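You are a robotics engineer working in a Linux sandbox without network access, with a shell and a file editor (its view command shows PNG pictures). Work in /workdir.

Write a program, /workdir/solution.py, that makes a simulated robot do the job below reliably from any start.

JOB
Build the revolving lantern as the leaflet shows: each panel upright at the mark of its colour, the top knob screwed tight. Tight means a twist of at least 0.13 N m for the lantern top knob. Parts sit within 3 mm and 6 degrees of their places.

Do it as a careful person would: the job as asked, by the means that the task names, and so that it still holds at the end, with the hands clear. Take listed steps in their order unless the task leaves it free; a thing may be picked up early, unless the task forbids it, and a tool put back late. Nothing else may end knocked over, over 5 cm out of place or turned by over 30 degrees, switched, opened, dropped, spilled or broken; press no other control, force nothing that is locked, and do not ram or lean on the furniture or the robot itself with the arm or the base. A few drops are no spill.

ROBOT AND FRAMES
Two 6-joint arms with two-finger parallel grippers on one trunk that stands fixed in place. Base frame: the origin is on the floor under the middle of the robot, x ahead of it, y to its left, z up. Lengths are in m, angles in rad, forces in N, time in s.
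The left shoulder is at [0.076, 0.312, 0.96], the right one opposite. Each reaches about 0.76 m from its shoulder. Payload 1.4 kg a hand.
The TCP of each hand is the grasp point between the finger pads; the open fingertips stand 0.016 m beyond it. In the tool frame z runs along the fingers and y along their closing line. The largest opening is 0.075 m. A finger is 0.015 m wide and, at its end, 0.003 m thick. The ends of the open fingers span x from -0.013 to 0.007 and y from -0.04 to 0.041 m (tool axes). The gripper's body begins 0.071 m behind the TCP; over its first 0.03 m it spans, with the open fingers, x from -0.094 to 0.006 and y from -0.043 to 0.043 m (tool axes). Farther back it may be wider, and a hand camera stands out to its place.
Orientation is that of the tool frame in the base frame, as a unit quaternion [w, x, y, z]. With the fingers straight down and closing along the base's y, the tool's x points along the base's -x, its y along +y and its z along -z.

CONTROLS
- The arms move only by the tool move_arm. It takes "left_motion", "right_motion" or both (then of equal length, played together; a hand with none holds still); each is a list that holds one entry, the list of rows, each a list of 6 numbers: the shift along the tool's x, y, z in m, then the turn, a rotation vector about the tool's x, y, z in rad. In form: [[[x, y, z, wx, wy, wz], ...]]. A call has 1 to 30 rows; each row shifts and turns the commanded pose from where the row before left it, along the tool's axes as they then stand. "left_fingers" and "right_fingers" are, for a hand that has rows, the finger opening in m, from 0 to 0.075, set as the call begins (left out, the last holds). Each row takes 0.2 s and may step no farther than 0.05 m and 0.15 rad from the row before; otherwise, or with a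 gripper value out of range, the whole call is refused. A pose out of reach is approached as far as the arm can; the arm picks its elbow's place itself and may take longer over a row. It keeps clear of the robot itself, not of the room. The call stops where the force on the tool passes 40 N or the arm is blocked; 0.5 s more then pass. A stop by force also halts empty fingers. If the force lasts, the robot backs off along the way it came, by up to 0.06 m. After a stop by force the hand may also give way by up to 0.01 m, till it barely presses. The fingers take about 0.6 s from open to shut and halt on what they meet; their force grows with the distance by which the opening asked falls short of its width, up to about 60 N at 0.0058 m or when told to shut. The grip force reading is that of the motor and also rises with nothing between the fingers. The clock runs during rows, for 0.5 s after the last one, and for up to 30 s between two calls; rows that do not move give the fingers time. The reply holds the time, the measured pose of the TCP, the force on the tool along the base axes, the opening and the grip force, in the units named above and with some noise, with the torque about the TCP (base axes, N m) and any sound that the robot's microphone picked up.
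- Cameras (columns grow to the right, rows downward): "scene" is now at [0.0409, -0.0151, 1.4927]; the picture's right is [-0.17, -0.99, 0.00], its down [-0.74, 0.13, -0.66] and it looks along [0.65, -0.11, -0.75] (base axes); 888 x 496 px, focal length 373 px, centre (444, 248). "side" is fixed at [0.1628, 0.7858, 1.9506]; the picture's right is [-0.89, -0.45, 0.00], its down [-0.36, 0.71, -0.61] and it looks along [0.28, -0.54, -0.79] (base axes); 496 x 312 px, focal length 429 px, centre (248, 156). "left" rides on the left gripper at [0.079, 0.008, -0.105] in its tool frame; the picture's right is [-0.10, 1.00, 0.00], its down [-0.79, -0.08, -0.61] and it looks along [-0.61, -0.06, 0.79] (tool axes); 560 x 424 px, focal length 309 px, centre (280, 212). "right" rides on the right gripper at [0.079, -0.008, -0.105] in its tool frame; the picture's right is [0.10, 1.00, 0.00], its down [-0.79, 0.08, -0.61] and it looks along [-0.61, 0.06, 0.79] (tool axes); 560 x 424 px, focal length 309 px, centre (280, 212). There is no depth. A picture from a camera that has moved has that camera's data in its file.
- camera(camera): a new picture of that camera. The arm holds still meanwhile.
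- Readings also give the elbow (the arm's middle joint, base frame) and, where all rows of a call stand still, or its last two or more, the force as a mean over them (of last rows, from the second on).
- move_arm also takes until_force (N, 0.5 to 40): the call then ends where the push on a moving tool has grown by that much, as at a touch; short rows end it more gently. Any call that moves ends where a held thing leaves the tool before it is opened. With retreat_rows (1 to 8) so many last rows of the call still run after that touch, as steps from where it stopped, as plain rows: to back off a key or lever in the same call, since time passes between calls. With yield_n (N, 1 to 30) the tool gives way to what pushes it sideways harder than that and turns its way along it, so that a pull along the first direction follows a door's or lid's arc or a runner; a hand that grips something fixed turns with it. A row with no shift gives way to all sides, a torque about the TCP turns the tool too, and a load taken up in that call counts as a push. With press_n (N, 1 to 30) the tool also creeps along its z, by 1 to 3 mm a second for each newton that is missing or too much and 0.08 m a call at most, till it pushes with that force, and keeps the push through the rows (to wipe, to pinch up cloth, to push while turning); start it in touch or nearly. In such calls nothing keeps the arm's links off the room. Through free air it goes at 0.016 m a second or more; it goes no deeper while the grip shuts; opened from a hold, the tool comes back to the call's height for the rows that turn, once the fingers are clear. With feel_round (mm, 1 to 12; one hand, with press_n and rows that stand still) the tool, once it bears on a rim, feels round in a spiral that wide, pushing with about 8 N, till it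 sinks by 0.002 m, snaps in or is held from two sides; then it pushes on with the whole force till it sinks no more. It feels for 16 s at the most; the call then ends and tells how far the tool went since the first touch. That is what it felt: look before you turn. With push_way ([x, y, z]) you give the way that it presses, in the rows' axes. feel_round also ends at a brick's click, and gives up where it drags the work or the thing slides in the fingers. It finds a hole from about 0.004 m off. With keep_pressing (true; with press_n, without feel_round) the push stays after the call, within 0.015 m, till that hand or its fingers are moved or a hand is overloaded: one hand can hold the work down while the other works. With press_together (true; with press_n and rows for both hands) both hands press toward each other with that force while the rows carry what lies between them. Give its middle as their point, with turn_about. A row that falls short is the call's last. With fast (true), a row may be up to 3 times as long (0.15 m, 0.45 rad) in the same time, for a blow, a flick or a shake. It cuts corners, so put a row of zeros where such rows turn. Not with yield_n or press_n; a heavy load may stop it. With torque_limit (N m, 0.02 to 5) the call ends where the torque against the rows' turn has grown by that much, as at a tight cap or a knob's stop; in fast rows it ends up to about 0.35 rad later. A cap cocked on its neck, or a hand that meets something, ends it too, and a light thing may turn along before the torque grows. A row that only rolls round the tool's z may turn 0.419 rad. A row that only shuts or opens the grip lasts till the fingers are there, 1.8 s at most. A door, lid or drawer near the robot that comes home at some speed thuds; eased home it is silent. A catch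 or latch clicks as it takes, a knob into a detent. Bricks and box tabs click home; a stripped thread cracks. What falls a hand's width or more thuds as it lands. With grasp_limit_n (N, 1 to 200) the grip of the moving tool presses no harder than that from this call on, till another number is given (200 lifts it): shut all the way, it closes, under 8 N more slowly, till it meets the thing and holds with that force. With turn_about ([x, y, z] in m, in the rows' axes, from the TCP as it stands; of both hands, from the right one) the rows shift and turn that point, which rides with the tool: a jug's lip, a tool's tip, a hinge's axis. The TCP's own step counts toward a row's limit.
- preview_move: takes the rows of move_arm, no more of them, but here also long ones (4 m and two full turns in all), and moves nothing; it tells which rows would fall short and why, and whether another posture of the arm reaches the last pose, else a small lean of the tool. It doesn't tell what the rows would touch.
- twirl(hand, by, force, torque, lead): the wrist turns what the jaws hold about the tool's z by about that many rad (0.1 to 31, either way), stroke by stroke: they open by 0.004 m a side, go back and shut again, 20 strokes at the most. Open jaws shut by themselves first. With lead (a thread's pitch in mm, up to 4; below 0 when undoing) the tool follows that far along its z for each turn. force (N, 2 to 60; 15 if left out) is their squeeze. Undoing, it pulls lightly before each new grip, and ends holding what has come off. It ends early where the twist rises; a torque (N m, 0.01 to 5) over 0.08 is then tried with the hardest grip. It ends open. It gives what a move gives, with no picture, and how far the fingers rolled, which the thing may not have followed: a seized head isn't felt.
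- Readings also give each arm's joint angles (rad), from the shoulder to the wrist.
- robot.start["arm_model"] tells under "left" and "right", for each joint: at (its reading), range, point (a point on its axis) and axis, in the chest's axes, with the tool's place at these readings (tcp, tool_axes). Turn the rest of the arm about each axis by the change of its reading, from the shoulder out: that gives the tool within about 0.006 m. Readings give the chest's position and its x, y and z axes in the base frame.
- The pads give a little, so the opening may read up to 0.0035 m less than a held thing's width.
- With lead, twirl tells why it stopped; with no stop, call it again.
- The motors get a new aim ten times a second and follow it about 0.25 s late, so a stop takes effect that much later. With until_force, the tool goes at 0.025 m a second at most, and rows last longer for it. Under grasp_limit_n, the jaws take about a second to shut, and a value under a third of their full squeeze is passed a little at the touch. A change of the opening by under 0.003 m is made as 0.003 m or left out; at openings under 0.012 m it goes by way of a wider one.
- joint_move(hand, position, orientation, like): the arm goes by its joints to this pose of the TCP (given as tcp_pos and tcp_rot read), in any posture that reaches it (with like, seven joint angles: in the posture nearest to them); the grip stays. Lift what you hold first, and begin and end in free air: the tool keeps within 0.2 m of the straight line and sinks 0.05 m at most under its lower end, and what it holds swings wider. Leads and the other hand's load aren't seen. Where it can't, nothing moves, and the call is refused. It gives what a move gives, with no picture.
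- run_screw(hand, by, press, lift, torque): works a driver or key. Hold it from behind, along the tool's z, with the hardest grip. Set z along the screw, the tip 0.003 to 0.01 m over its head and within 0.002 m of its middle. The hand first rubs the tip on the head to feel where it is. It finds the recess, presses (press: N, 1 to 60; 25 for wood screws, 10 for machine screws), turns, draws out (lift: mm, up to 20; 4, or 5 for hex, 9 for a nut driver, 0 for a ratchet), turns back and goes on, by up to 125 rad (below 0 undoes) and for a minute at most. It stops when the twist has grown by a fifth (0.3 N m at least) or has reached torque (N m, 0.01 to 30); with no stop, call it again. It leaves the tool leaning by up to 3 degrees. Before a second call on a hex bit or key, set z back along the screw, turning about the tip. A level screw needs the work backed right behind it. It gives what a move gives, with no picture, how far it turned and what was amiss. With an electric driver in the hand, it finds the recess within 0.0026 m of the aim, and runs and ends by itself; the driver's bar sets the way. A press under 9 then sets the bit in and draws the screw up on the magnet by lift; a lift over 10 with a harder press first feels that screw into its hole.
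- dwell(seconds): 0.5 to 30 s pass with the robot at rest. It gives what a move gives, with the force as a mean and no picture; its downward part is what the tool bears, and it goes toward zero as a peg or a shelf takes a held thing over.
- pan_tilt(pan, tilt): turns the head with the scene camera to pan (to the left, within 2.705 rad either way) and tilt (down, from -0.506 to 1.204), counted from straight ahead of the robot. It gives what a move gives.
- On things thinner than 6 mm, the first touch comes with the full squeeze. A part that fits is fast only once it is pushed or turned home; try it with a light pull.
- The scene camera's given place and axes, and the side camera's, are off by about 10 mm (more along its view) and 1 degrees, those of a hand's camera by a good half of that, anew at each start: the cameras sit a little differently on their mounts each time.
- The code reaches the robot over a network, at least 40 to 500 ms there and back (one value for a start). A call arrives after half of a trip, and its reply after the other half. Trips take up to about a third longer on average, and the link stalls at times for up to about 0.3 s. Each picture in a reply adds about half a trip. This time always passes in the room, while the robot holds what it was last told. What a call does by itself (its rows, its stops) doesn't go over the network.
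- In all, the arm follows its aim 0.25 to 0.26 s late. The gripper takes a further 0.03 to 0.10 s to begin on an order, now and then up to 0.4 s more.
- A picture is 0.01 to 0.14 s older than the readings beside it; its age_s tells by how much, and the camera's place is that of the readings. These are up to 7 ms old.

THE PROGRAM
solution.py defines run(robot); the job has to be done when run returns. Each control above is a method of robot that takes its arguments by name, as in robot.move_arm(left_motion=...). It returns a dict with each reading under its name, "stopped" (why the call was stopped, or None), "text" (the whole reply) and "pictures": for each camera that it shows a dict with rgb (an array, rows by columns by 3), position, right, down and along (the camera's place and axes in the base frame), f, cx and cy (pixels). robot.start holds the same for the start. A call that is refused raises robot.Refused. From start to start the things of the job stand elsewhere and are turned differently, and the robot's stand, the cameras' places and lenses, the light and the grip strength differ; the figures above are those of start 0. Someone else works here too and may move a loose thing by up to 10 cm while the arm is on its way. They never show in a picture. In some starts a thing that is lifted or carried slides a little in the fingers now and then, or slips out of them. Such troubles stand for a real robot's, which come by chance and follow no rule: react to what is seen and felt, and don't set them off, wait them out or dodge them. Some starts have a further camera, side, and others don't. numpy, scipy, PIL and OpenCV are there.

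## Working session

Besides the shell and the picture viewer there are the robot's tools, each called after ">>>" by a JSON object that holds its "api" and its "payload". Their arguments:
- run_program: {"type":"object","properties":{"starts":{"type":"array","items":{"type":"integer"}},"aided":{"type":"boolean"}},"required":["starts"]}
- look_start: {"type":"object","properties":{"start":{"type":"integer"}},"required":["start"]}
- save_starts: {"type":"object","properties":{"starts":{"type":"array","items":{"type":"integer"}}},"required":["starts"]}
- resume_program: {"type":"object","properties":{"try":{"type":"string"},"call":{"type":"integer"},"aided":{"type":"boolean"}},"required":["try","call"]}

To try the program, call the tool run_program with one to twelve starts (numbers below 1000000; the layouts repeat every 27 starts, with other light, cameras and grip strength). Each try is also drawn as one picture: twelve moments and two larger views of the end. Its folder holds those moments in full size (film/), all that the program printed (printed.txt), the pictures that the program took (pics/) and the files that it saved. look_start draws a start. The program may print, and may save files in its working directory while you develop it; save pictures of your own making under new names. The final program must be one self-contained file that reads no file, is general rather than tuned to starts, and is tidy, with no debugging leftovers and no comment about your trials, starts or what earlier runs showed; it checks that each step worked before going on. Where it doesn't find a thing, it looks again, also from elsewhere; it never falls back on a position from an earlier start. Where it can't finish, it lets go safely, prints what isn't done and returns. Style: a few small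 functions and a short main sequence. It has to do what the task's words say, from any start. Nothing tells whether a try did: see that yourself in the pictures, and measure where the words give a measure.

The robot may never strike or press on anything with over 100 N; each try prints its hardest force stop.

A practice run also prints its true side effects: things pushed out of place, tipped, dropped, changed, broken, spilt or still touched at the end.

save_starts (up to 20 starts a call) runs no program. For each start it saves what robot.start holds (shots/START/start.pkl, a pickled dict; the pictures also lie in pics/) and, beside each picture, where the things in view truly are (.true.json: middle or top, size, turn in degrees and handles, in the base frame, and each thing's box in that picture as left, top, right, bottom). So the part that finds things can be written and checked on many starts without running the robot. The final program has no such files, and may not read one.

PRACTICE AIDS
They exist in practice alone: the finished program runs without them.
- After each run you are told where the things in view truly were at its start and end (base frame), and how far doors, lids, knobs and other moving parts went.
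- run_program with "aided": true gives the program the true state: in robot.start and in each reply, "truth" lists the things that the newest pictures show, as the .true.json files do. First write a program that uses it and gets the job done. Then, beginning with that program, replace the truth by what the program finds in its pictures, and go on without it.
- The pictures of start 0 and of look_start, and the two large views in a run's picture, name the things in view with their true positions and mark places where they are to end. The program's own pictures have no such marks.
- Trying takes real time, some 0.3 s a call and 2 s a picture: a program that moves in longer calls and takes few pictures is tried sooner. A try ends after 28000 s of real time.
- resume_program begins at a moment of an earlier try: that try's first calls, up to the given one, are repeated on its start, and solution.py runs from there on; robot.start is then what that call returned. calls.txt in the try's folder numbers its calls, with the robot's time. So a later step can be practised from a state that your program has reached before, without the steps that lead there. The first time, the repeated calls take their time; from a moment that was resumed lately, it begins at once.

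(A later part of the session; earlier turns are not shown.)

```bash
cd /workdir; cat src/p6_cell.py
```

```text
# ---------------------------------------------------------------- the workplace

STANDING, LYING = np.eye(3)[None], rz(degrees(0, 360, 30)) @ ry(-np.pi / 2)
TURNS = {"base": rz(degrees(0, 90, 10)), "stand": rz(degrees(0, 180, 10)), "rack": rz(degrees(0, 180, 10)),
         "leaflet": rz(degrees(-20, 21, 10)), "roof": rz(degrees(0, 90, 10)), "drum": STANDING, "light": STANDING,
         "knob": np.vstack([LYING, STANDING])}
HOLDERS = ("base", "stand", "rack")
TABLE_TOP = np.array([[0.2, -0.62], [0.98, 0.62]])
WIDE, NEAR = (40, 20, 10, 5, 2.5, 2), (14, 7, 3.5, 2, 2)
LOOSE = {"post": (0.2, 0.2, 0.2, 0.7, 0.7, 0.7), "panel": (0.5, 0.5, 0.2, 2, 0.2, 0.5)}


def kind(part):
    return "panel" if part.name in MARKS else part.name.split()[0]


def rattle(block):
    """The plays of the parts that stand loosely in a block."""
    return [Play([part], part.pose, LOOSE[kind(part)]) for part in block.children if block.name != "base"]


def unhidden(eyes, points, hiders):
    """Per eye, which share of the points it sees past the hiders."""
    return np.array([(cast(hiders, eye, unit(points - eye))[0] > norm(points - eye)).mean() for eye in eyes])


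class Cell:
    """The robot and what it knows of the things on the table."""

    def __init__(self, robot):
        self.robot, self.arms = robot, [Arm(robot, name) for name in SIDE]
        self.things, self.homes, self.lost, self.tints, self.head_error = {}, {}, set(), {}, np.eye(4)
        self.random, self.table_edge, self.failed_grasps = np.random.default_rng(0), TABLE_TOP[0, 0], []

    def world(self):
        return list(dict.fromkeys([*self.things.values(), *(body for arm in self.arms for body in arm.bodies())]))

    def loose(self):
        """The things that rest on the table itself."""
        return [body for body in self.things.values() if not body.parent and body.name != "leaflet"]

    def apart_from(self, body):
        return [other for other in self.things.values() if other not in body.family()]

    def blocks_for(self, body):
        """What the body may have fallen onto."""
        return [] if body.name in HOLDERS else [self.things[name] for name in HOLDERS]

    def obstacles(self, arm, *more):
        """All that the arm has to keep clear of; the other arm gets a wide berth."""
        own, other = arm.bodies(), self.other_arm(arm)
        berth = skin([other.hand, *other.links[1:]]) + 0.018 * np.vstack([np.eye(3), -np.eye(3)])[:, None]
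        return cKDTree(np.vstack([skin([body for body in self.world() if body not in own]), *berth, *more]))

    def other_arm(self, arm):
        return self.arms[arm is self.arms[0]]

    def nearest_arm(self, body):
        return min(self.arms, key=lambda arm: norm(arm.root - body.middle))

    def view(self, arm=None):
        """A new picture from the arm's camera, or from the head's."""
        name = arm.name if arm else "scene"
        picture = self.robot.camera(camera=name)["pictures"][name]
        pose = arm.pose @ arm.mount if arm else self.head_error @ camera_pose(picture)
        view = View(picture, pose, self.tints.get(name))
        self.tints[name] = view.table_tint
        return view

    def travel(self, arm, goal, margin=0.015, **options):
        """Take the arm to the goal round all that is in the way, a little closer by it if need be."""
        obstacles = self.obstacles(arm)
        for less in (0, 4 * MM, 7 * MM):
            route = arm.route(goal, obstacles, margin - less)
            if route:
                return arm.pass_through(route, **options)
        raise Trouble(f"the {arm.name} arm finds no free way")

    def make_room(self, arm=None):
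        """Park the arms, but for this one."""
        for other in self.random.permutation(self.arms):
            if other is not arm and np.abs(other.q - other.parking).max() > 0.15:
                self.travel(other, chain(other.root, other.parking)[-1], 0.025)

    def vantages(self, arm, point, near, far, margin, *more):
        """Poses of the tool, clear of things, from which its camera sees the point."""
        uniform, count = self.random.uniform, 12000
        ways = unit(self.random.normal(size=(count, 3)) * [1, 1, 0] + UP * uniform(0.3, 2, (count, 1)))
        R = rz(heading(ways)) @ ry(np.pi + np.arccos(ways[:, 2])) @ rz(uniform(-np.pi, np.pi, count)) @ ry(0.39)
        T = frame(R, point + ways * uniform(near, far, (count, 1)) - R @ arm.mount[:3, 3])
        T = T[(arm.leeway(T) > 0.1) & (norm(T[:, :2, 3] - arm.root[:2]) > 0.2) & (T[:, 0, 3] > 0.18)]
        obstacles, free = self.obstacles(arm, *more), T[:0]
        for batch in np.array_split(T, len(T) // 150 + 1):
            if len(batch) and len(free) < 25:
                free = np.vstack([free, batch[arm.clearance(joints(arm.root, batch), obstacles, margin) >= margin]])
        return free

    def refit(self, view, body, spread=(15, 15, 1.5, 0.5, 0.5, 15), reaches=WIDE[1:]):
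        """Fit a thing on the table to the view. The match, or None if it is not about where it was."""
        before = [(part, part.local) for part in body.family()]
        match = fit([view], [on_table(body, spread)], self.world(), reaches)
        if rattle(body):
            match = fit([view], [on_table(body, (3, 3, 1.5, 0.5, 0.5, 3)), *rattle(body)], self.world(), (12, 6, 3, 2))
        self.share = match.share(*body.family())  # dev
        if match.share(*body.family()) > (0.3 if body.name == "knob" else 0.5) and match.count(*body.family()) > 12:
            return match
        for part, local in before:
            part.local = local
        return None

    def search(self, view, body, reach):
        """Put a thing where the view shows it best, within this reach of where it was. True if it fits there."""
        before = body.pose
        turns = np.vstack([TURNS.get(body.name, LYING), LYING[:12 * (body.name in ("light", "drum"))]])
        if body.name in HOLDERS:
            turns = rz(heading(before[:3, 0]) + degrees(-40, 41, 10))
        area = np.clip(body.middle[:2] + [[-reach], [reach]], *TABLE_TOP)
        if search(view, body, self.world(), turns, area, self.blocks_for(body)) < 0.3:
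            body.pose = before
        return body.pose is not before


# ---------------------------------------------------------------- finding things

def tell_panels(cell, view, rack):
    scores = []
    for panel in rack.children:
        others = [body for body in cell.world() + rack.family() if body is not panel]
        scores.append({colour: view.agreement([Body(colour, SHAPES[colour], panel.pose)], others, [colour])[0]
                       for colour in MARKS})
    order = max(itertools.permutations(MARKS), key=lambda order: sum(s[c] for s, c in zip(scores, order)))
    for panel, colour in zip(rack.children, order):
        panel.name, panel.shape = colour, SHAPES[colour]


def tell_marks(cell, view, base):
    """Turn the base's model by quarters till its marks have the colours that the picture shows."""
    others = [body for body in cell.world() if body is not base]
    base.pose = max(base.pose @ frame(rz(degrees(0, 360, 90))), key=lambda T: view.agreement(
        [Body("base", base.shape, T)], others, ["yellow", "green", "blue"])[0])


def discover(cell, view):
    """Find what is not yet known of the kit, anywhere on the table; a block is found with the parts in it."""
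    for name in [name for name in TURNS if name not in cell.things]:
        body = Body(name, SHAPES[name])
        for k in range(4):
            if name == "stand":
                Body(f"post {k + 1}", SHAPES["post"], frame(p=((k - 1.5) * 48 * MM, 0, 10 * MM)), body)
            if name == "rack":
                Body("panel", SHAPES["other"], frame(p=(0, (k - 1.5) * 50 * MM, 6 * MM)), body)
        if search(view, body, cell.world() + body.children, TURNS[name], TABLE_TOP) > 0.3:
            if name == "rack":
                tell_panels(cell, view, body)
            if name == "base":
                tell_marks(cell, view, body)
            cell.things.update({part.name: part for part in body.family()})


def find_table_edge(view):
    """How far ahead the table begins."""
    x, y = np.mgrid[0.1:0.5:0.002, -0.4:0.4:0.01]
    table = view.read(view.looks, np.dstack([x, y, 0 * x + TABLE]), M["table"]) > 0.5
    table = cv2.morphologyEx(table.astype(np.uint8), cv2.MORPH_OPEN, np.ones((7, 1)))
    return np.median(x[table.argmax(0), 0]) + 0.012


def close_views(cell, body, elevation=0.8):
    """Pictures of a thing from close by, taken with a free hand, each from another side."""
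    arms = sorted((arm for arm in cell.arms if not arm.held), key=lambda arm: norm(arm.root - body.middle))
    for attempt, arm in enumerate([arms[0], arms[0], arms[-1]]):
        cell.make_room(arm)
        poses = cell.vantages(arm, body.middle, 0.22 + 0.04 * attempt, 0.36 + 0.06 * attempt, 0.04)
        if len(poses):
            eyes = (poses @ arm.mount)[:, :3, 3]
            cost = np.abs(unit(eyes - body.middle)[:, 2] - elevation) + norm(eyes - body.middle)
            cost += (-0.1 if attempt else 0.1) * norm(joints(arm.root, poses) - arm.q)
            cost -= 3 * unhidden(eyes, apply(body.pose, body.shape.corners[::3]), cell.apart_from(body))
            cell.travel(arm, poses[cost.argmin()], 0.03, fingers=0.075, rest=1)
            yield cell.view(arm)


def wide_views(cell):
    """Pictures of the whole table: from the head, and then from each free hand, high up."""
    cell.make_room()
    yield cell.view()
    for arm, y in itertools.product(cell.arms, (0.3, -0.05)):
        poses = cell.vantages(arm, np.array([0.52, y * SIDE[arm.name], TABLE]), 0.4, 0.55, 0.05)
        poses = poses[poses[:, 2, 3] > TABLE + 0.23]
        if len(poses) and not arm.held:
            cell.make_room(arm)
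            cell.travel(arm, poses[(poses @ arm.mount)[:, 2, 2].argmin()], 0.04, fingers=0.075, rest=1)
            yield cell.view(arm)


def inspect(cell, body):
    """Find a thing round where it was, from close by. True if it is found."""
    for view in close_views(cell, body):
        before = body.pose
        found = cell.search(view, body, 0.12) and cell.refit(view, body) or cell.refit(view, body)
        print(" inspect", body.name, bool(found), round(cell.share, 2), show(gap(before, body.pose)))  # dev
        debug(cell, view, f"inspect {body.name}")  # dev
        if found:
            body.pose = resting(body.shape, body.pose[:3, :3], body.middle, level_at(body.middle, cell.blocks_for(body)))
            return True
        body.pose = before
    return False


def find_again(cell, body):
    """Find a thing that may have moved: round where it was, else anywhere on the table."""
    if not (inspect(cell, body) or any(cell.search(view, body, 1.5) and inspect(cell, body) for view in wide_views(cell))):
        raise Trouble(f"the {body.name} is nowhere to be seen")


def look_over(cell):
    """See from the head whether all is where it was, and have a close look at what is not."""
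    cell.make_room()
    view, moved = cell.view(), []
    for body in cell.loose():
        before = body.pose
        match = fit([view], [on_table(body, (3, 3, 1, 0.3, 0.3, 2))], cell.world(), (5, 3, 2))
        shift, body.pose = norm(body.pose[:3, 3] - before[:3, 3]), before
        if match.count(*body.family()) > 4 and (match.share(*body.family()) < 0.3 or shift > 0.015):
            moved.append(body)
        print(f" [{body.name} {match.share(*body.family()):.2f}/{match.count(*body.family()):.0f} {shift * 1e3:.0f}]", end="")  # dev
    print()  # dev
    debug(cell, view, "look over")  # dev
    for body in moved:
        find_again(cell, body)


# ---------------------------------------------------------------- getting ready

def solve_calibration(cell, shots, mounts):
    """The base's pose, and per arm the root, the joints' offsets and the camera's mount that make all pictures agree.

    The wrists may be degrees off, yet with the hand straight ahead and down the TCP is within millimetres of its reading.
    """
    hands, angles, seen, weights = map(np.array, zip(*shots))
    read_roots, guess = np.array([arm.read_root for arm in cell.arms]), cell.things["base"].pose
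    ahead = np.array([0, 0.2, 1.8, np.pi - 2, 0, 0])

    def unpack(x):
        offsets, shifts = x[:24].reshape(2, 2, 6)
        roots = read_roots + x[24:30].reshape(2, 3)
        roots += (chain(read_roots, ahead)[-1] - chain(read_roots, ahead + offsets)[-1])[:, :3, 3]
        base = frame(rz(heading(guess[:3, 0]) + x[-1]), [*guess[:2, 3] + x[-3:-1], TABLE])
        return base, roots, offsets, np.array([mount for mount, _ in mounts]) @ nudge(shifts)

    def misses(x):
        base, roots, offsets, placed = unpack(x)
        cameras = chain(roots[hands], angles + offsets[hands])[-1] @ placed[hands]
        return np.concatenate([np.ravel(offsets / np.repeat([0.006, 0.06], 3)), x[24:30] / (4 * MM),
                               *(weight @ shift for (_, weight), shift in zip(mounts, x[12:24].reshape(2, 6))),
                               np.einsum("nij,nj->ni", weights, gap(cameras @ seen, base)).ravel()])

    result = least_squares(misses, np.zeros(33), loss="soft_l1", f_scale=2, x_scale=0.01)
    print(" worst", np.abs(result.fun).max().round(1), (result.x[24:30] * 1e3).round())  # dev
    if np.abs(result.fun).max() > 9 or np.abs(result.x[24:30]).max() > 14 * MM:
        raise Trouble("the pictures of the base contradict each other")
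    return unpack(result.x)


def whitener(information, floor):
    """The matrix that turns a miss into standard deviations; floor (mm, degrees) is what a fit can't do better than."""
    covariance = 0.25 * np.linalg.inv(information + np.eye(6)) + np.diag(np.repeat(np.multiply(floor, [MM, DEG]), 3) ** 2)
    return np.linalg.cholesky(np.linalg.inv(covariance)).T


def find_mount(arm, view):
    """Where the camera truly sits on the hand, by the fingers in its picture, and how well that is known."""
    play = Play([view], view.pose, (4, 4, 9, 0.4, 0.4, 0.4))
    match = fit([view], [play], arm.bodies(), (30, 15, 8, 4, 2.5), fixed=arm.fingers)
    prior = np.diag((play.spread * np.repeat([MM, DEG], 3)) ** -2)
    return inverse(arm.pose) @ view.pose, whitener(match.information + prior / 4, (0.3, 0.02))


def varied(arm, poses, count):
    """So many of the poses, as unlike each other as can be, in an order that keeps the way short."""
    q = joints(arm.root, poses) * [2, 2, 2, 1, 1, 0.6]
    chosen, tour = [np.argmin(norm(joints(arm.root, poses) - arm.q))], []
    while len(chosen) < count:
        chosen.append(np.argmax(norm(q[:, None] - q[chosen]).min(1)))
    while chosen:
        tour.append(chosen.pop(np.argmin(norm(q[chosen] - q[tour[-1]])) if tour else 0))
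    return poses[tour]


def sighting(cell, view, reach):
    """The base's pose in a camera that may be degrees off, and the matrix that weighs a miss of it."""
    base, spread = cell.things["base"], (25, 25, 25, 4, 4, 5)
    before = base.middle
    match = cell.refit(view, base, spread, WIDE) or cell.search(view, base, reach) and cell.refit(view, base, spread, WIDE)
    debug(cell, view, "calibrate")  # dev
    if not match or norm(base.middle - before) > reach:
        raise Trouble("the base is not to be seen where it was")
    to_middle = np.kron(np.eye(2), base.pose[:3, :3])
    to_middle[:3, 3:] = np.cross(base.pose[:3, :3].T, base.middle - base.pose[:3, 3]).T
    return inverse(view.pose) @ base.pose, whitener(to_middle.T @ match.information @ to_middle, (1, 0.15))


def calibrate(cell):
    """Look at the base from several sides with each hand, to learn how the readings differ from the truth."""
    base, shots = cell.things["base"], []
    mounts = [(arm.mount, np.eye(6) * 100) for arm in cell.arms]
    for k, arm in enumerate(cell.arms):
        cell.make_room(arm)
        for n, pose in enumerate(varied(arm, cell.vantages(arm, base.pose[:3, 3] + 0.04 * UP, 0.26, 0.44, 0.055), 5)):
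            cell.travel(arm, pose, 0.045, fingers=0.075, rest=1)
            view = cell.view(arm)
            if n == 0:
                mounts[k] = find_mount(arm, view)
            shots.append((k, arm.q - arm.offsets, *sighting(cell, view, 0.04 if n else 0.08)))
            base.pose, *corrections = solve_calibration(cell, shots, mounts)
            for one, *correction in zip(cell.arms, *corrections):
                one.root, one.offsets, one.mount = correction
                one.stand_at(one.reading)
    print("calibration", [((arm.offsets / DEG).round(1), ((arm.root - arm.read_root) * 1e3).round()) for arm in cell.arms], base.pose[:3, 3], heading(base.pose[:3, 0]) / DEG)  # dev
    truth(cell, "base")  # dev


def calibrate_head(cell, bodies):
    """Learn how the head's camera truly sits, by bodies whose places are known."""
    cell.make_room()
    view = cell.view()
    before = view.pose
    for _ in range(2):
        fit([view], [Play([view], view.pose, (10, 10, 15, 1, 1, 1))], cell.world(), WIDE[1:], fixed=bodies)
    cell.head_error = view.pose @ inverse(before) @ cell.head_error
    print("head", show(gap(before, view.pose)))  # dev
    return view


def raise_arms(cell):
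    """Swing the arms up and aside, and turn the head to the table."""
    for arm in cell.arms:
        raised = np.minimum(arm.q + [0, -0.2, 0, 0.05, 0, 0], HIGHEST - 0.06)
        arm.pass_through([arm.q, raised, arm.parking])
    cell.robot.pan_tilt(pan=0, tilt=1.0)


def discover_all(cell, names):
    """Look the table over, from more and more places, till these things are found."""
    for view in wide_views(cell):
        discover(cell, view)
        debug(cell, view, "survey")  # dev
        if names <= cell.things.keys():
            return
    raise Trouble(f"not to be seen: {', '.join(names - cell.things.keys())}")


def survey(cell):
    """Find the kit, and calibrate the arms and the cameras by it."""
    cell.things = {}
    discover_all(cell, {"base"})
    calibrate(cell)
    calibrate_head(cell, [cell.things["base"]])
    cell.things = {"base": cell.things["base"]}
    discover_all(cell, TURNS.keys() - {"leaflet"})
    for body in cell.loose()[1:]:
        find_again(cell, body)
    cell.homes = {body: (body.parent, body.local) for body in cell.things.values()}
    view = calibrate_head(cell, [body for body in cell.things.values() if body.name != "leaflet"])
    cell.table_edge = find_table_edge(view)
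```

```bash
cd /workdir; cat src/p7_handling.py
```

```text
# ---------------------------------------------------------------- taking and putting

# How a part is held: at which points (the best first), how wide it is there, how far beyond the TCP the point lies
# (all in mm), along which lines the fingers may close, with what force, how far off level and how slanted (degrees).
Grip = namedtuple("Grip", "points width depth lines force tilts slants", defaults=[(0,), range(-50, 76, 5)])
ROUND = rz(degrees(0, 360, 15))[:, :, 1]
GRIPS = {
    "base": Grip([(0, 0, 168), (0, 0, 179)], 5.8, 6, ROUND, 200),
    "light": Grip([(0, 0, 14)], 30, 11, ROUND, 25),
    "drum": Grip([(0, 0, 63.5)], 15.8, 9, ROUND, 30),
    "post": Grip([(0, 0, z) for z in (117, 105, 127)], 18, 2, ROUND[::6], 200),
    "panel": Grip([(x, 0, 111) for x in (0, -15, 15, -30, 30)], 4.1, 3, ROUND[::12], 200, (0, -4, 4, -7.5, 7.5)),
    "roof": Grip([(0, 0, 20)], 23.8, 9, ROUND, 200),
    "knob": Grip([(0, 0, 10)], 25.2, 10, ROUND, 200),
    "tip": Grip([(0, 0, 144)], 30, 11, ROUND[::12], 10),
}
# Grips that only serve to bring a part nearer: the knob askew or at a stretch, the roof by the bars between its windows.
SPARE_GRIPS = {
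    "knob": [Grip([(0, 0, 13)], 29, 10, rx(np.add.outer(degrees(0, 360, 90), degrees(-15, 16, 15)).ravel())[:, :, 1], 200),
             Grip([(3, 0, 12)], 29, 13, rx(degrees(0, 360, 10))[:, :, 1], 200, (0, -8, 8, -16, 16), range(45, 60))],
    "roof": [Grip([R @ (x, 0, 9) for x in (-27, 27)], 24, 13, rz(degrees(-20, 21, 10))[:, :, 1] @ R.T, 200)
             for R in rz(degrees(0, 360, 90))],
}
BACK = frame(p=(0, 0, -0.05))
Plan = namedtuple("Plan", "arm part grip grasp goal lift drop")


def grasps(part, grip):
    """Poses of the tool, in the part's frame, with the fingers at various slants, and their ranks."""
    T, tilts = part.pose, np.array(grip.tilts)
    lines = grip.lines @ T[:3, :3].T
    R = rz(heading(lines[np.abs(lines[:, 2]) < 0.2]) - np.pi / 2) @ rx(tilts * DEG)[:, None]
    R = R[:, :, None] @ ry(np.pi - np.array(grip.slants) * DEG)
    points = apply(T, np.array(grip.points) * MM)
    poses = inverse(T) @ frame(R, points[:, None, None, None] - R[..., 2] * grip.depth * MM)
    point, tilt = np.indices(poses.shape[:4])[:2].reshape(2, -1)
    return poses.reshape(-1, 4, 4), point + np.abs(tilts[tilt])


def between_pads(part, T):
    """A part's poses in the hand once the fingers have shut: a panel lies flat to the pads, midway between them."""
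    if kind(part) != "panel":
        return T
    T = frame(turn(np.cross(T[..., :3, 1] * np.sign(T[..., 1, 1:2]), [0, 1, 0]))) @ T
    return shifted(T, -T[..., :3, 3] * [0, 1, 0])


def stations(T, rise):
    """The tool's poses at a place, on the way back along the fingers and on the way straight up."""
    return np.stack([T, T @ frame(p=BACK[:3, 3] / 2), T @ BACK, shifted(T, rise / 2 * UP), shifted(T, rise * UP)], -3)


def slant(T):
    """How far the fingers are from pointing straight down."""
    return np.pi - lean(T)


def options(cell, part, grip, goals, lift, drop):
    """The ways of moving a part that are in reach, the easiest first: cost, arm, grasp, goal, the tool's pose there."""
    holders, found = [arm for arm in cell.arms if arm.held is part], []
    held, rank = (inverse(part.local)[None], np.zeros(1)) if holders else grasps(part, grip)
    least = -0.1 if holders else 0.01
    for tried in cell.failed_grasps:
        miss = gap(tried, part.pose @ held)
        rank = rank + 15 * np.exp(-(norm(miss[:, :3]) / 0.05) ** 2 - (norm(miss[:, 3:]) / 0.25) ** 2)
    for arm in holders or [arm for arm in cell.arms if not arm.held]:
        leeway = np.ones(1) if holders else arm.leeway(stations(part.pose @ held, lift)).min(-1)
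        near = np.flatnonzero(leeway > least)
        if len(near) and len(goals):
            put = goals[:, None] @ inverse(between_pads(part, inverse(held[near])))
            leeway = np.minimum(leeway[near], arm.leeway(stations(put, drop)).min(-1))
            cost = 0.15 / (np.clip(leeway, 0, 0.5) + 0.1) + 0.3 * slant(put) + 0.06 * rank[near]
            found += [(cost[i, j], arm, held[near[j]], goals[i], put[i, j]) for i, j in np.argwhere(leeway > least)]
    return sorted(found, key=first)


def plan_move(cell, part, goals, lift, drop, grip=None):
    """A way to take the part and put it at one of the goals that is in reach and clear of things, or None."""
    grip = grip or GRIPS[kind(part)]
    width, known = grip.width * MM, {}
    carried = [body for arm in cell.arms for body in arm.hand.family()]
    others = cKDTree(skin([body for body in cell.apart_from(part) if body not in carried]))
    own = cKDTree(skin(part.family()))

    def room(arm, T, rise, opening, obstacles, slack):
        key = arm, opening, obstacles, (T.round(3) + 0.0).tobytes()
        if key not in known:
            arm.spread_fingers(opening)
            q = joints(arm.root, stations(T, rise))
            known[key] = arm.clearance(q[:1], obstacles, 0.01, slack, False)[0]
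            if known[key] >= 0.006:
                known[key] = arm.clearance(q[:5 if rise else 3], obstacles, 0.01, slack, False).min()
            arm.spread_fingers(arm.width)
        return known[key]

    def can_take(arm, T, margin):
        return (room(arm, T, 0, width + 0.022, others, 0.004) >= margin
                and room(arm, T, 0, width + 0.022, own, 0.008) >= margin)

    reachable = options(cell, part, grip, goals, lift, drop)
    for margin in (0.01, 0.006, 0.002)[:2 + (part in carried)]:
        for _, arm, grasp, goal, put in reachable:
            if ((arm.held or can_take(arm, part.pose @ grasp, margin))
                    and room(arm, put, drop, width + 0.008, others, 0.005) >= margin):
                return Plan(arm, part, grip, grasp, goal, lift, drop)
    return None


def reach_for(cell, plan):
    """Look at the part from close by and, if it is where the plan has it, put the open fingers round it."""
    arm, part = plan.arm, plan.part
    cell.make_room(arm)
    planned, thing = part.pose @ plan.grasp, part.parent or part
    cell.failed_grasps.append(planned)
    cell.travel(arm, planned @ BACK, fingers=plan.grip.width * MM + 0.022, rest=1)
    view = cell.view(arm)
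    seen = cell.refit(view, thing)
    change = gap(planned, part.pose @ plan.grasp)
    print(" reach", part.name, arm.name, "tilt", round(slant(planned) / DEG), "change", show(change), round(cell.share, 2))  # dev
    debug(cell, view, f"reach {part.name}")  # dev
    if not seen or norm(change[:3]) > 0.018 or norm(change[3:]) > 12 * DEG:
        find_again(cell, thing)
        raise Trouble(f"the {part.name} is not where it was")
    arm.line(part.pose @ plan.grasp @ frame(p=(0, 0, -0.025)))
    arm.settle(part.pose @ plan.grasp, 1.5 * MM, planned[:3, 2])


def pick(cell, plan):
    """Take the part and lift it."""
    arm, part, grip = plan.arm, plan.part, plan.grip
    reach_for(cell, plan)
    arm.set_fingers(0, grip.force)
    print("  grip", arm.width)  # dev
    if not max(0.4 * grip.width, grip.width - 8) < arm.width / MM < 1.2 * grip.width + 1.5:
        let_go(arm, 0.022)
        raise Lost(part, "was not between the fingers")
    arm.take(part)
    part.local = between_pads(part, shifted(inverse(plan.grasp), (part.local @ plan.grasp)[:3, 3] * [1, 0, 1]))
    arm.rise(plan.lift + 0.002)
    cell.failed_grasps.clear()


def let_go(arm, extra=0.008, parent=None):
    """Open the fingers and draw the hand back along them."""
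    arm.give(parent)
    arm.set_fingers(arm.width + extra + 0.002)
    arm.line(arm.pose @ BACK)


def set_down(cell, plan):
    """Carry the held part to its goal on the table, and see how it has come to rest."""
    arm, at = plan.arm, plan.goal @ inverse(plan.part.local)
    cell.travel(arm, shifted(at, plan.drop * UP))
    arm.settle(shifted(at, 0.005 * UP), 2 * MM)
    arm.line(shifted(at, -0.003 * UP), 0.004)
    let_go(arm, 0.012)
    find_again(cell, plan.part)


# ---------------------------------------------------------------- fitting a part to the lantern

LEANS = turn(np.array([(a, b, 0) for a in (0, -1, 1) for b in (0, -1, 1)]) * 3.5 * DEG)


def put_at(things, poses):
    for thing, pose in zip(things, poses):
        thing.pose = pose


def posts_of(base):
    return [part for part in base.children if kind(part) == "post"]


def leaning(base):
    return [post for post in posts_of(base) if lean(post.local) > 2.2 * DEG]


def see_posts(cell, views):
    """Fit the lantern's posts to the views: each stands upright, or leans as far as its hole lets it."""
    for post in posts_of(cell.things["base"]):
        before, tries = post.local, []
        for n, R in enumerate(LEANS):
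            post.local = frame(R, before[:3, 3])
            spread = 1.5 if n else 0.4
            match = fit(views, [Play([post], post.pose, (0.01, 0.01, 0.01, spread, spread, 1))], cell.world(), (8, 4, 2))
            tries.append((match.share(post) - (0.09 if n else 0), post.local))
            if n == 0 and (match.share(post) > 0.85 or match.count(post) < 40):
                break
        post.local = frame(max(tries, key=first)[1][:3, :3], before[:3, 3])
        if post not in leaning(post.parent):
            post.local = frame(p=before[:3, 3])


class Fitting:
    """One hand leads a part down onto its seat in the lantern while the other hand's camera watches."""

    def __init__(self, cell, plan):
        self.cell, self.arm, self.part, self.base = cell, plan.arm, plan.part, cell.things["base"]
        self.watcher = cell.other_arm(plan.arm)
        self.seat, self.top, self.watching = inverse(self.base.pose) @ plan.goal, plan.drop, None

    def tool(self, height, aside=(0, 0)):
        """The tool's pose that holds the part so high over its seat."""
        return self.base.pose @ self.seat @ frame(p=(*aside, height)) @ inverse(self.part.local)

    def miss(self):
        return gap(self.base.pose @ self.seat, self.part.pose)

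    def watch(self, height):
        """Bring the watcher to where it sees the part's foot at this height, across the other camera's line of sight."""
        cell, watcher, at = self.cell, self.watcher, self.tool(height)
        foot, corners = at @ self.part.local, self.part.shape.corners
        swept = [self.arm.skin_at(T) for T in stations(self.tool(0), self.top)]
        poses = cell.vantages(watcher, foot[:3, 3], 0.22, 0.4, 0.035, *swept)
        if len(poses) < 8:
            cell.make_room(watcher)
            poses = cell.vantages(watcher, foot[:3, 3], 0.22, 0.46, 0.03, *swept)
        if not len(poses):
            raise Trouble("there is no place to watch from")
        eyes = (poses @ watcher.mount)[:, :3, 3] - foot[:3, 3]
        hand = [Body("hand", body.shape, at @ body.local) for body in self.arm.fingers + self.arm.knuckles]
        apart = heading(eyes) - heading((at @ self.arm.mount)[:3, 3] - foot[:3, 3])
        cost = (3 if kind(self.part) == "panel" else 1.2) * np.cos(apart) ** 2 + 0.8 * unit(eyes)[:, 2] ** 2
        cost += 4 * norm(eyes) + 0.15 * norm(joints(watcher.root, poses) - watcher.q)
        cost -= 2 * unhidden(eyes + foot[:3, 3], apply(foot, corners[corners[:, 2] < 3 * MM]), cell.apart_from(self.part) + hand)
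        cell.travel(watcher, poses[cost.argmin()], 0.025, fingers=0.075, rest=1)
        view, before = cell.view(watcher), self.base.middle
        debug(cell, view, "watch")  # dev
        if not cell.refit(view, self.base) or norm(self.base.middle - before) > 0.025:
            find_again(cell, self.base)
            raise Trouble("the lantern is not where it was")
        self.watching = view.pose

    def fit_views(self, views):
        """Fit the lantern and the part to both views, from several guesses, and keep what fits best."""
        things, tries = [self.base, self.part, views[1]], []
        pivot, spread = (self.arm.pose, (3, 1, 3, 2, 3, 2)) if self.arm.held else (self.part.pose, (2, 2, 4, 2, 2, 2))
        if self.arm.held and kind(self.part) == "panel":
            self.part.local, spread = between_pads(self.part, self.part.local), (3, 0.15, 3, 0.15, 3, 0.15)
        before = [thing.pose for thing in things]
        for reaches, swing in (NEAR, 0), (NEAR[2:], 0), (WIDE, 0), (NEAR, 6), (NEAR, -6):
            put_at(things, before)
            self.part.pose = pivot @ frame(ry(swing * DEG)) @ inverse(pivot) @ self.part.pose
            plays = [Play([self.base, views[1]], frame(p=self.base.middle), (6, 6, 3, 0.5, 0.5, 1)),
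                     on_table(self.base, (2, 2, 0.5, 0.2, 0.2, 1.5)), Play([self.part], pivot, spread)]
            match = fit(views, plays, self.cell.world(), reaches)
            score = match.share(self.part) + match.share(*self.base.family()) - 0.03 * (len(tries) > 1)
            tries.append((score, match, [thing.pose for thing in things]))
            score, match, poses = max(tries, key=first)
            if len(tries) > 1 and match.share(self.part) > 0.82 and match.share(*self.base.family()) > 0.65:
                break
        put_at(things, poses)
        return match

    def sight(self):
        """See with both cameras where the lantern stands and how the part lies; tell how much of the part is seen."""
        views = [self.cell.view(self.arm), self.cell.view(self.watcher)]
        views[1].pose = self.watching
        before = self.part.local, self.base.pose  # dev
        match = self.fit_views(views)
        self.watching = views[1].pose
        see_posts(self.cell, views)
        print("  sight", round(match.share(*self.base.family()), 2), round(match.share(self.part), 2), "slid", show(gap(inverse(before[0]), inverse(self.part.local))), "base", show(gap(before[1], self.base.pose))[:3], "miss", show(self.miss()), [float(round(lean(b.local) / DEG, 1)) for b in leaning(self.base)])  # dev
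        debug(self.cell, views, f"sight {self.part.name}")  # dev
        if match.share(*self.base.family()) < 0.4:
            raise Trouble("the lantern is not where it was")
        if self.arm.held and leaning(self.base):
            raise Trouble("a post leans")
        return match.share(self.part)

    def align(self, height):
        for _ in range(4):
            self.arm.settle(self.tool(height), 1.5 * MM, tries=2)
            if self.sight() < 0.3:
                raise Trouble(f"the {self.part.name} is not to be seen in the fingers")
            if norm(self.miss()[:2]) < 2 * MM and norm(self.miss()[3:]) < 1.2 * DEG:
                return

    def poke(self, height, aside):
        """Feel down past the rim at this height, and stop as soon as the part is pushed aside. True if it got past."""
        self.arm.settle(self.tool(height + 4 * MM, aside), 0.8 * MM, tries=5)
        start, through = self.miss(), max(height - 4.5 * MM, 2.6 * MM)
        for depth in (1, 3.5, 6, 8.5):
            self.arm.line(self.tool(height - depth * MM, aside), 0.003)
            miss = self.miss()
            if miss[2] < through or norm(miss[:2] - start[:2]) > 2.5 * MM:
                break
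        print("  poke", round(height * 1e3), show(start)[:3], depth, show(miss))  # dev
        return miss[2] < through

    def enter(self, height):
        """Get the part past the rim at this height; where it lands on the rim, lift it and try a little aside."""
        for n in range(8):
            if n % 2 == 0:
                self.align(height + 7 * MM)
            if self.poke(height, 0.35 * MM * np.sqrt(n) * rz(2.4 * n)[:2, 0]):
                return
        raise Trouble(f"the {self.part.name} does not go in")

    def wiggle(self, height):
        """Press toward this height while circling, which frees a part that has wedged."""
        self.arm.follow([self.tool(height, 2 * MM * R[:2, 0]) for R in rz(degrees(0, 361, 60))] + [self.tool(height)], 0.005)

    def lower(self, height):
        """Lead the part down in short steps, as long as it follows."""
        step = 0.008
        while self.miss()[2] > height + 3 * MM:
            top = self.miss()[2]
            aim = max(top - step, height - 3 * MM)
            self.arm.line(self.tool(aim), 0.005)
            step = min(1.5 * step, 0.013)
            if self.miss()[2] > max((top + aim) / 2, height + 3 * MM):
                self.wiggle(self.miss()[2] - 0.008)
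                print("  wiggled", round(aim * 1e3), show(self.miss()))  # dev
                step = 0.008
                if self.miss()[2] > top - 2.5 * MM:
                    return

    def lead_in(self, rims):
        """Bring the held part over the lantern and down past its rims onto its seat; failing that, back up."""
        self.watch(rims[0])
        self.cell.travel(self.arm, self.tool(self.top), 0.012)
        try:
            self.sight()
            if self.top > rims[0] + 0.03:
                self.align(self.top - 0.012)
            for rim in rims:
                self.enter(rim)
            if rims[-1] > 0.05:
                self.lower(rims[-1] - 0.025)
                self.sight()
            self.lower(0)
            if self.miss()[2] > 4 * MM:
                self.sight()
                self.lower(0)
            print("  down", show(self.miss()))  # dev
            if self.miss()[2] > 6 * MM:
                raise Trouble(f"the {self.part.name} sticks")
        except Trouble:
            self.arm.rise(max(self.top - self.miss()[2], 0))
            raise

    def release(self):
        """Let go of the part, and check that it sits on its seat."""
        self.arm.line(self.tool(self.miss()[2] - 0.005), 0.005)
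        let_go(self.arm, parent=self.base)
        self.part.local = self.seat @ frame(p=max(self.miss()[2], 0) * UP)
        seen, miss = self.sight(), self.miss()
        if seen < 0.35 or norm(miss[:2]) > 3 * MM or miss[2] > 3.5 * MM or norm(miss[3:5]) > 5 * DEG:
            raise Lost(self.part, "does not sit right")
        if kind(self.part) != "post" or self.part not in leaning(self.base):
            self.part.local = self.seat
```

```bash
cd /workdir; cat src/p8_job.py
```

```text
# ---------------------------------------------------------------- making things ready for a step

# A step of the leaflet: the part, its seats on the base (all alike), how far it is lifted from where it rests,
# how high over its seat it is clear of the lantern, and at which heights it meets a rim on its way down.
Step = namedtuple("Step", "name seats lift clear rims")
SPIN, QUARTERS = rz(degrees(0, 360, 15)), rz(degrees(0, 360, 90))
KNOB_LOOSE, KNOB_HOME = 0.174, 0.168
BEST_SPOT, BEST_HEADING = np.array([0.36, -0.02]), -5 * DEG


def free_poses(cell, thing, poses, margin):
    """Those of the poses at which the thing is on the table and clear of all else."""
    carried = [body for arm in cell.arms for body in arm.hand.family()]
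    others = cKDTree(skin([body for body in cell.apart_from(thing) if body not in carried]))
    points = apply(inverse(thing.pose), skin(thing.family()))
    points = points[np.unique(np.round(points / 0.008), axis=0, return_index=True)[1]]
    inset = np.clip(np.ptp(points[:, :2], axis=0).max() / 2, 0.035, 0.075)
    return (T for T in poses if apply(T, thing.shape.middle)[0] > cell.table_edge + inset
            and np.isinf(others.query(apply(T, points), distance_upper_bound=margin)[0]).all())


def way_between(A, B, lift):
    """Poses on the straight way from A to B, so much higher."""
    d = gap(A, B)
    return shifted(A @ nudge(np.linspace(0, 1, int(norm(d[:3]) / 0.01 + norm(d[3:]) / 0.15) + 2)[:, None] * d), lift * UP)


def carry_lantern(cell, plan):
    """Take the lantern by its rod, move it straight to the goal and see where it has got to."""
    arm, at = plan.arm, plan.goal @ plan.grasp
    try:
        pick(cell, plan)
        arm.line(shifted(at, plan.lift * UP), 0.01)
    finally:
        if arm.held:
            arm.rise(at[2, 3] - 0.002 - arm.pose[2, 3])
            let_go(arm, 0.02)
        plan.part.pose = resting(plan.part.shape, upright(plan.part.pose)[:3, :3], plan.part.middle)
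    find_again(cell, plan.part)


def awkwardness(cell, T):
    """How ill a pose of the lantern suits the arms, the turn that it takes to get there included."""
    reach = np.min([norm(T[..., :2, 3] - arm.root[:2]) for arm in cell.arms], axis=0)
    askew = np.abs(wrap(heading(T[..., :3, 0]) - BEST_HEADING, np.pi / 2))
    turned = np.abs(gap(cell.things["base"].pose, T)[..., 5])
    return 0.5 * norm(T[..., :2, 3] - BEST_SPOT) + 0.25 * askew + 0.03 * turned + 3 * np.maximum(reach - 0.385, 0)


def hardship(cell, T):
    """How near their limits the arms would have to fit the posts and panels to come, were the lantern at this pose."""
    total = 0
    for n, step in enumerate(step for step in leaflet() if not sits(cell, step)):
        part = cell.things[step.name]
        if kind(part) in ("post", "panel"):
            ways = options(cell, part, GRIPS[kind(part)], T @ step.seats, step.lift, step.clear + 0.02)
            total += (0.3 if n else 1) * (0.2 * np.clip(ways[0][0] - 1.05, 0, 1) if ways else 0.5)
    return total


def allows(cell, step, T):
    """Whether the lantern at this pose would let the step be done; small parts can always be brought nearer."""
    base = cell.things["base"]
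    if kind(cell.things[step.name]) not in ("post", "panel") or sits(cell, step):
        return True
    before, base.pose = base.pose, T
    plan, base.pose = plan_step(cell, step), before
    return bool(plan)


def better_places(cell, step):
    """Free poses for the lantern that are much better than its present one for this step and the next, best first."""
    base = cell.things["base"]
    now, gain = heading(base.pose[:3, 0]), 0.1 if posts_of(base) else 0.05
    bar = awkwardness(cell, base.pose) + hardship(cell, base.pose) - gain if allows(cell, step, base.pose) else np.inf
    turns = np.array([0, -8, 8, -90, 90, 180]) * DEG - wrap(now - BEST_HEADING, np.pi / 2)
    spots = np.mgrid[max(cell.table_edge + 0.076, 0.3):0.5:0.014, -0.21:0.22:0.015, TABLE:1].reshape(3, -1).T
    poses = frame(rz(now + turns)[:, None], spots).reshape(-1, 4, 4)
    cost = awkwardness(cell, poses)
    free = list(itertools.islice(free_poses(cell, base, poses[np.argsort(cost)[:(cost < bar).sum()]], 0.012), 240))
    ranked = sorted(((awkwardness(cell, T) + hardship(cell, T), T) for T in free[:30] + free[30::3]), key=first)
    return (T for cost, T in ranked[:50] if cost < bar and allows(cell, step, T))


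def place_lantern(cell, step):
    """Move the lantern by its rod to a better place, if there is one. True if it is moved."""
    base = cell.things["base"]
    for pose in better_places(cell, step):
        for lift in (0.01, 0.045):
            way = way_between(base.pose, pose, lift)[1:]
            plan = len(list(free_poses(cell, base, way, 0.006))) == len(way) and plan_move(cell, base, pose[None], lift, lift)
            if plan:
                print("shift", show(gap(base.pose, pose)), lift)  # dev
                carry_lantern(cell, plan)
                return True
    return False


def straighten_posts(cell):
    """Pinch the top of each leaning post toward where it should be, which lets it fall upright again."""
    base = cell.things["base"]
    for post in leaning(base):
        R = max(QUARTERS, key=lambda R: R[:, 1] @ post.local[:3, 2])
        across = R[:, 0] * (R[:, 0] @ post.local[:3, 2]) * 0.144
        tip = Body("tip", post.shape, frame(R, post.local[:3, 3] + across), base)
        base.children.remove(tip)
        plan = plan_move(cell, tip, tip.pose[None], 0, 0)
        if not plan:
            raise Trouble("a leaning post is out of reach")
        reach_for(cell, plan)
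        plan.arm.set_fingers(0.016, plan.grip.force)
        let_go(plan.arm, 0.02)
        post.local = frame(p=post.local[:3, 3])


def rests(cell, part, arm):
    """Free spots for the part on the table, near the arm or at least much nearer, and out of the lantern's way."""
    base, spots = cell.things["base"], np.mgrid[0.3:0.66:0.03, -0.5:0.51:0.04].reshape(2, -1).T
    spots = spots[(norm(spots - base.middle[:2]) > 0.18) & (norm(spots - BEST_SPOT) > (0 if posts_of(base) else 0.18))]
    reach = norm(spots - arm.root[:2])
    far = 0.46 if part.name == "knob" else max(norm((part.middle - arm.root)[:2]) - 0.13, 0.46)
    room = cKDTree(skin(cell.apart_from(part))[:, :2]).query(spots)[0]
    order = np.argsort(0.1 * norm(spots - BEST_SPOT) - np.minimum(room, 0.12) + np.maximum(reach - 0.46, 0))
    poses = [resting(part.shape, np.eye(3), spots[i]) for i in order if 0.26 < reach[i] < far]
    return [T[:2, 3] for T in itertools.islice(free_poses(cell, part, poses, 0.025), 14)]


def regrasp(cell, part):
    """Put a part down where it is easier to take: standing if it can be stood up, else with its top toward an arm."""
    grips = [None, *SPARE_GRIPS.get(part.name, [])]
    ways = [(rz(degrees(-a, a + 1, 15)) @ ry(-np.pi / 2), grip) for a in (15, 45, 165) for grip in grips]
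    if kind(part) != "post":
        ways[:0] = [(SPIN[::2] @ ry(a), grip) for grip in grips[:1 if part.name == "knob" else None] for a in (0, -20 * DEG)]
    spot = cell.things["base"].middle[:2] if norm(cell.things["base"].middle[:2] - BEST_SPOT) < 0.12 else BEST_SPOT
    areas = [(arm, rests(cell, part, arm)) for arm in sorted(cell.arms, key=lambda arm: norm(arm.root[:2] - spot))]
    for (turns, grip), (arm, spots) in itertools.product(ways, areas):
        goals = [resting(part.shape, rz(heading(spot - arm.root[:2])) @ R, spot) for spot in spots for R in turns]
        goals = [T for T in free_poses(cell, part, goals, 0.012) if norm(gap(part.pose, T) * [10, 10, 10, 1, 1, 0]) > 0.5]
        plan = plan_move(cell, part, np.array(goals), 0.02, 0.025, grip=grip)
        if plan:
            print("regrasp", part.name, plan.arm.name, round(slant(part.pose @ plan.grasp) / DEG), round(slant(plan.goal @ plan.grasp) / DEG), "lean", round(lean(plan.goal) / DEG), plan.goal[:2, 3].round(2), bool(grip))  # dev
            if not plan.arm.held:
                pick(cell, plan)
            set_down(cell, plan)
            return True
    return False


def stand_knob(cell):
    """Stand the knob up while the lantern is low and not yet in the way, since it has to be taken from straight above."""
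    knob = cell.things["knob"]
    return lean(knob.pose) > 30 * DEG and regrasp(cell, knob)


def shows_in(cell, part, holder, local, spread):
    """Whether a close look shows the part about at this place in a holder; if so, it is noted to be there."""
    part.attach(holder)
    for view in itertools.islice(close_views(cell, part, 0.6), 2):
        part.local = local
        cell.refit(view, holder)
        match = fit([view], [Play([part], part.pose, spread)], cell.world(), NEAR)
        print(" shows in", part.name, holder.name, round(match.share(part), 2), round(match.count(part)), show(gap(local, part.local)))  # dev
        debug(cell, view, f"shows in {part.name}")  # dev
        if match.share(part) > 0.55 and match.count(part) > 12:
            return True
    return False


def recover(cell, step):
    """Find a lost part: in the lantern, in the block that it came from, or somewhere on the table."""
    part, base = cell.things[step.name], cell.things["base"]
    last, (holder, home) = part.pose, cell.homes[part]
    seat = min(step.seats, key=lambda T: norm(gap(base.pose @ T, last)[3:]))
    if norm((base.pose @ seat - last)[:2, 3]) < 0.03 and shows_in(cell, part, base, seat, (1, 1, 8, 2, 2, 2)):
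        return
    if holder and shows_in(cell, part, holder, home, (1, 1, 4, 2, 2, 2)):
        return
    part.attach(None)
    part.pose = resting(part.shape, last[:3, :3], apply(last, part.shape.middle))
    find_again(cell, part)


def repeat(times, action, *details):
    """Do an action again and again, till it tells that there was nothing to do."""
    for _ in range(times):
        if not action(*details):
            return


def make_ready(cell, step):
    """Look the table over, and put things where this step and the next ones need them."""
    for other in leaflet():
        if cell.things[other.name] in cell.lost:
            recover(cell, other)
            cell.lost.discard(cell.things[other.name])
    look_over(cell)
    straighten_posts(cell)
    if not any(arm.held for arm in cell.arms):
        repeat(4, stand_knob, cell)
        repeat(2, place_lantern, cell, step)


# ---------------------------------------------------------------- the job

def leaflet():
    """The steps in their order."""
    yield Step("light", frame(SPIN, (0, -0.026, 0.018)), 0.02, 0.005, [0.004])
    yield Step("drum", frame(SPIN, (0, 0, 0.062)), 0.02, 0.118, [0.064])
    for k, R in enumerate(QUARTERS):
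        yield Step(f"post {k + 1}", frame(QUARTERS, R @ (0.056, 0.056, 0.010)), 0.02, 0.012, [0.011])
    for colour in ("green", "yellow", "blue", "red"):
        seats = frame(QUARTERS[MARKS[colour]]) @ frame(QUARTERS[1::2], (0.056, 0, 0.0235))
        yield Step(colour, seats, 0.026, 0.135, [0.1345, 0.1195])
    yield Step("roof", frame(QUARTERS, (0, 0, 0.144)), 0.02, 0.036, [0.035, 0.014])
    yield Step("knob", frame(SPIN, (0, 0, KNOB_LOOSE)), 0.02, 0.008, [0.0055])


def sits(cell, step):
    """Whether the step's part is known to sit on its seat."""
    part = cell.things[step.name]
    miss = gap(min(step.seats, key=lambda T: norm(gap(T, part.local)[3:])), part.local)
    return part.parent is cell.things["base"] and max(norm(miss[:2]), miss[2]) < 3 * MM and norm(miss[3:5]) < 4 * DEG


def plan_step(cell, step):
    part, base = cell.things[step.name], cell.things["base"]
    lift = step.clear + 0.01 if part.parent is base else step.lift
    return plan_move(cell, part, base.pose @ step.seats, lift, step.clear + 0.02)


def try_step(cell, step):
    """One try at a step of the leaflet. True if the part then sits on its seat."""
    make_ready(cell, step)
    if sits(cell, step):
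        return True
    part, plan = cell.things[step.name], plan_step(cell, step)
    if not plan:
        if kind(part) == "panel" or not regrasp(cell, part):
            raise Trouble(f"the {part.name} is out of reach")
        return False
    if not plan.arm.held:
        pick(cell, plan)
    fitting = Fitting(cell, plan)
    fitting.lead_in(step.rims)
    fitting.release()
    return True
```

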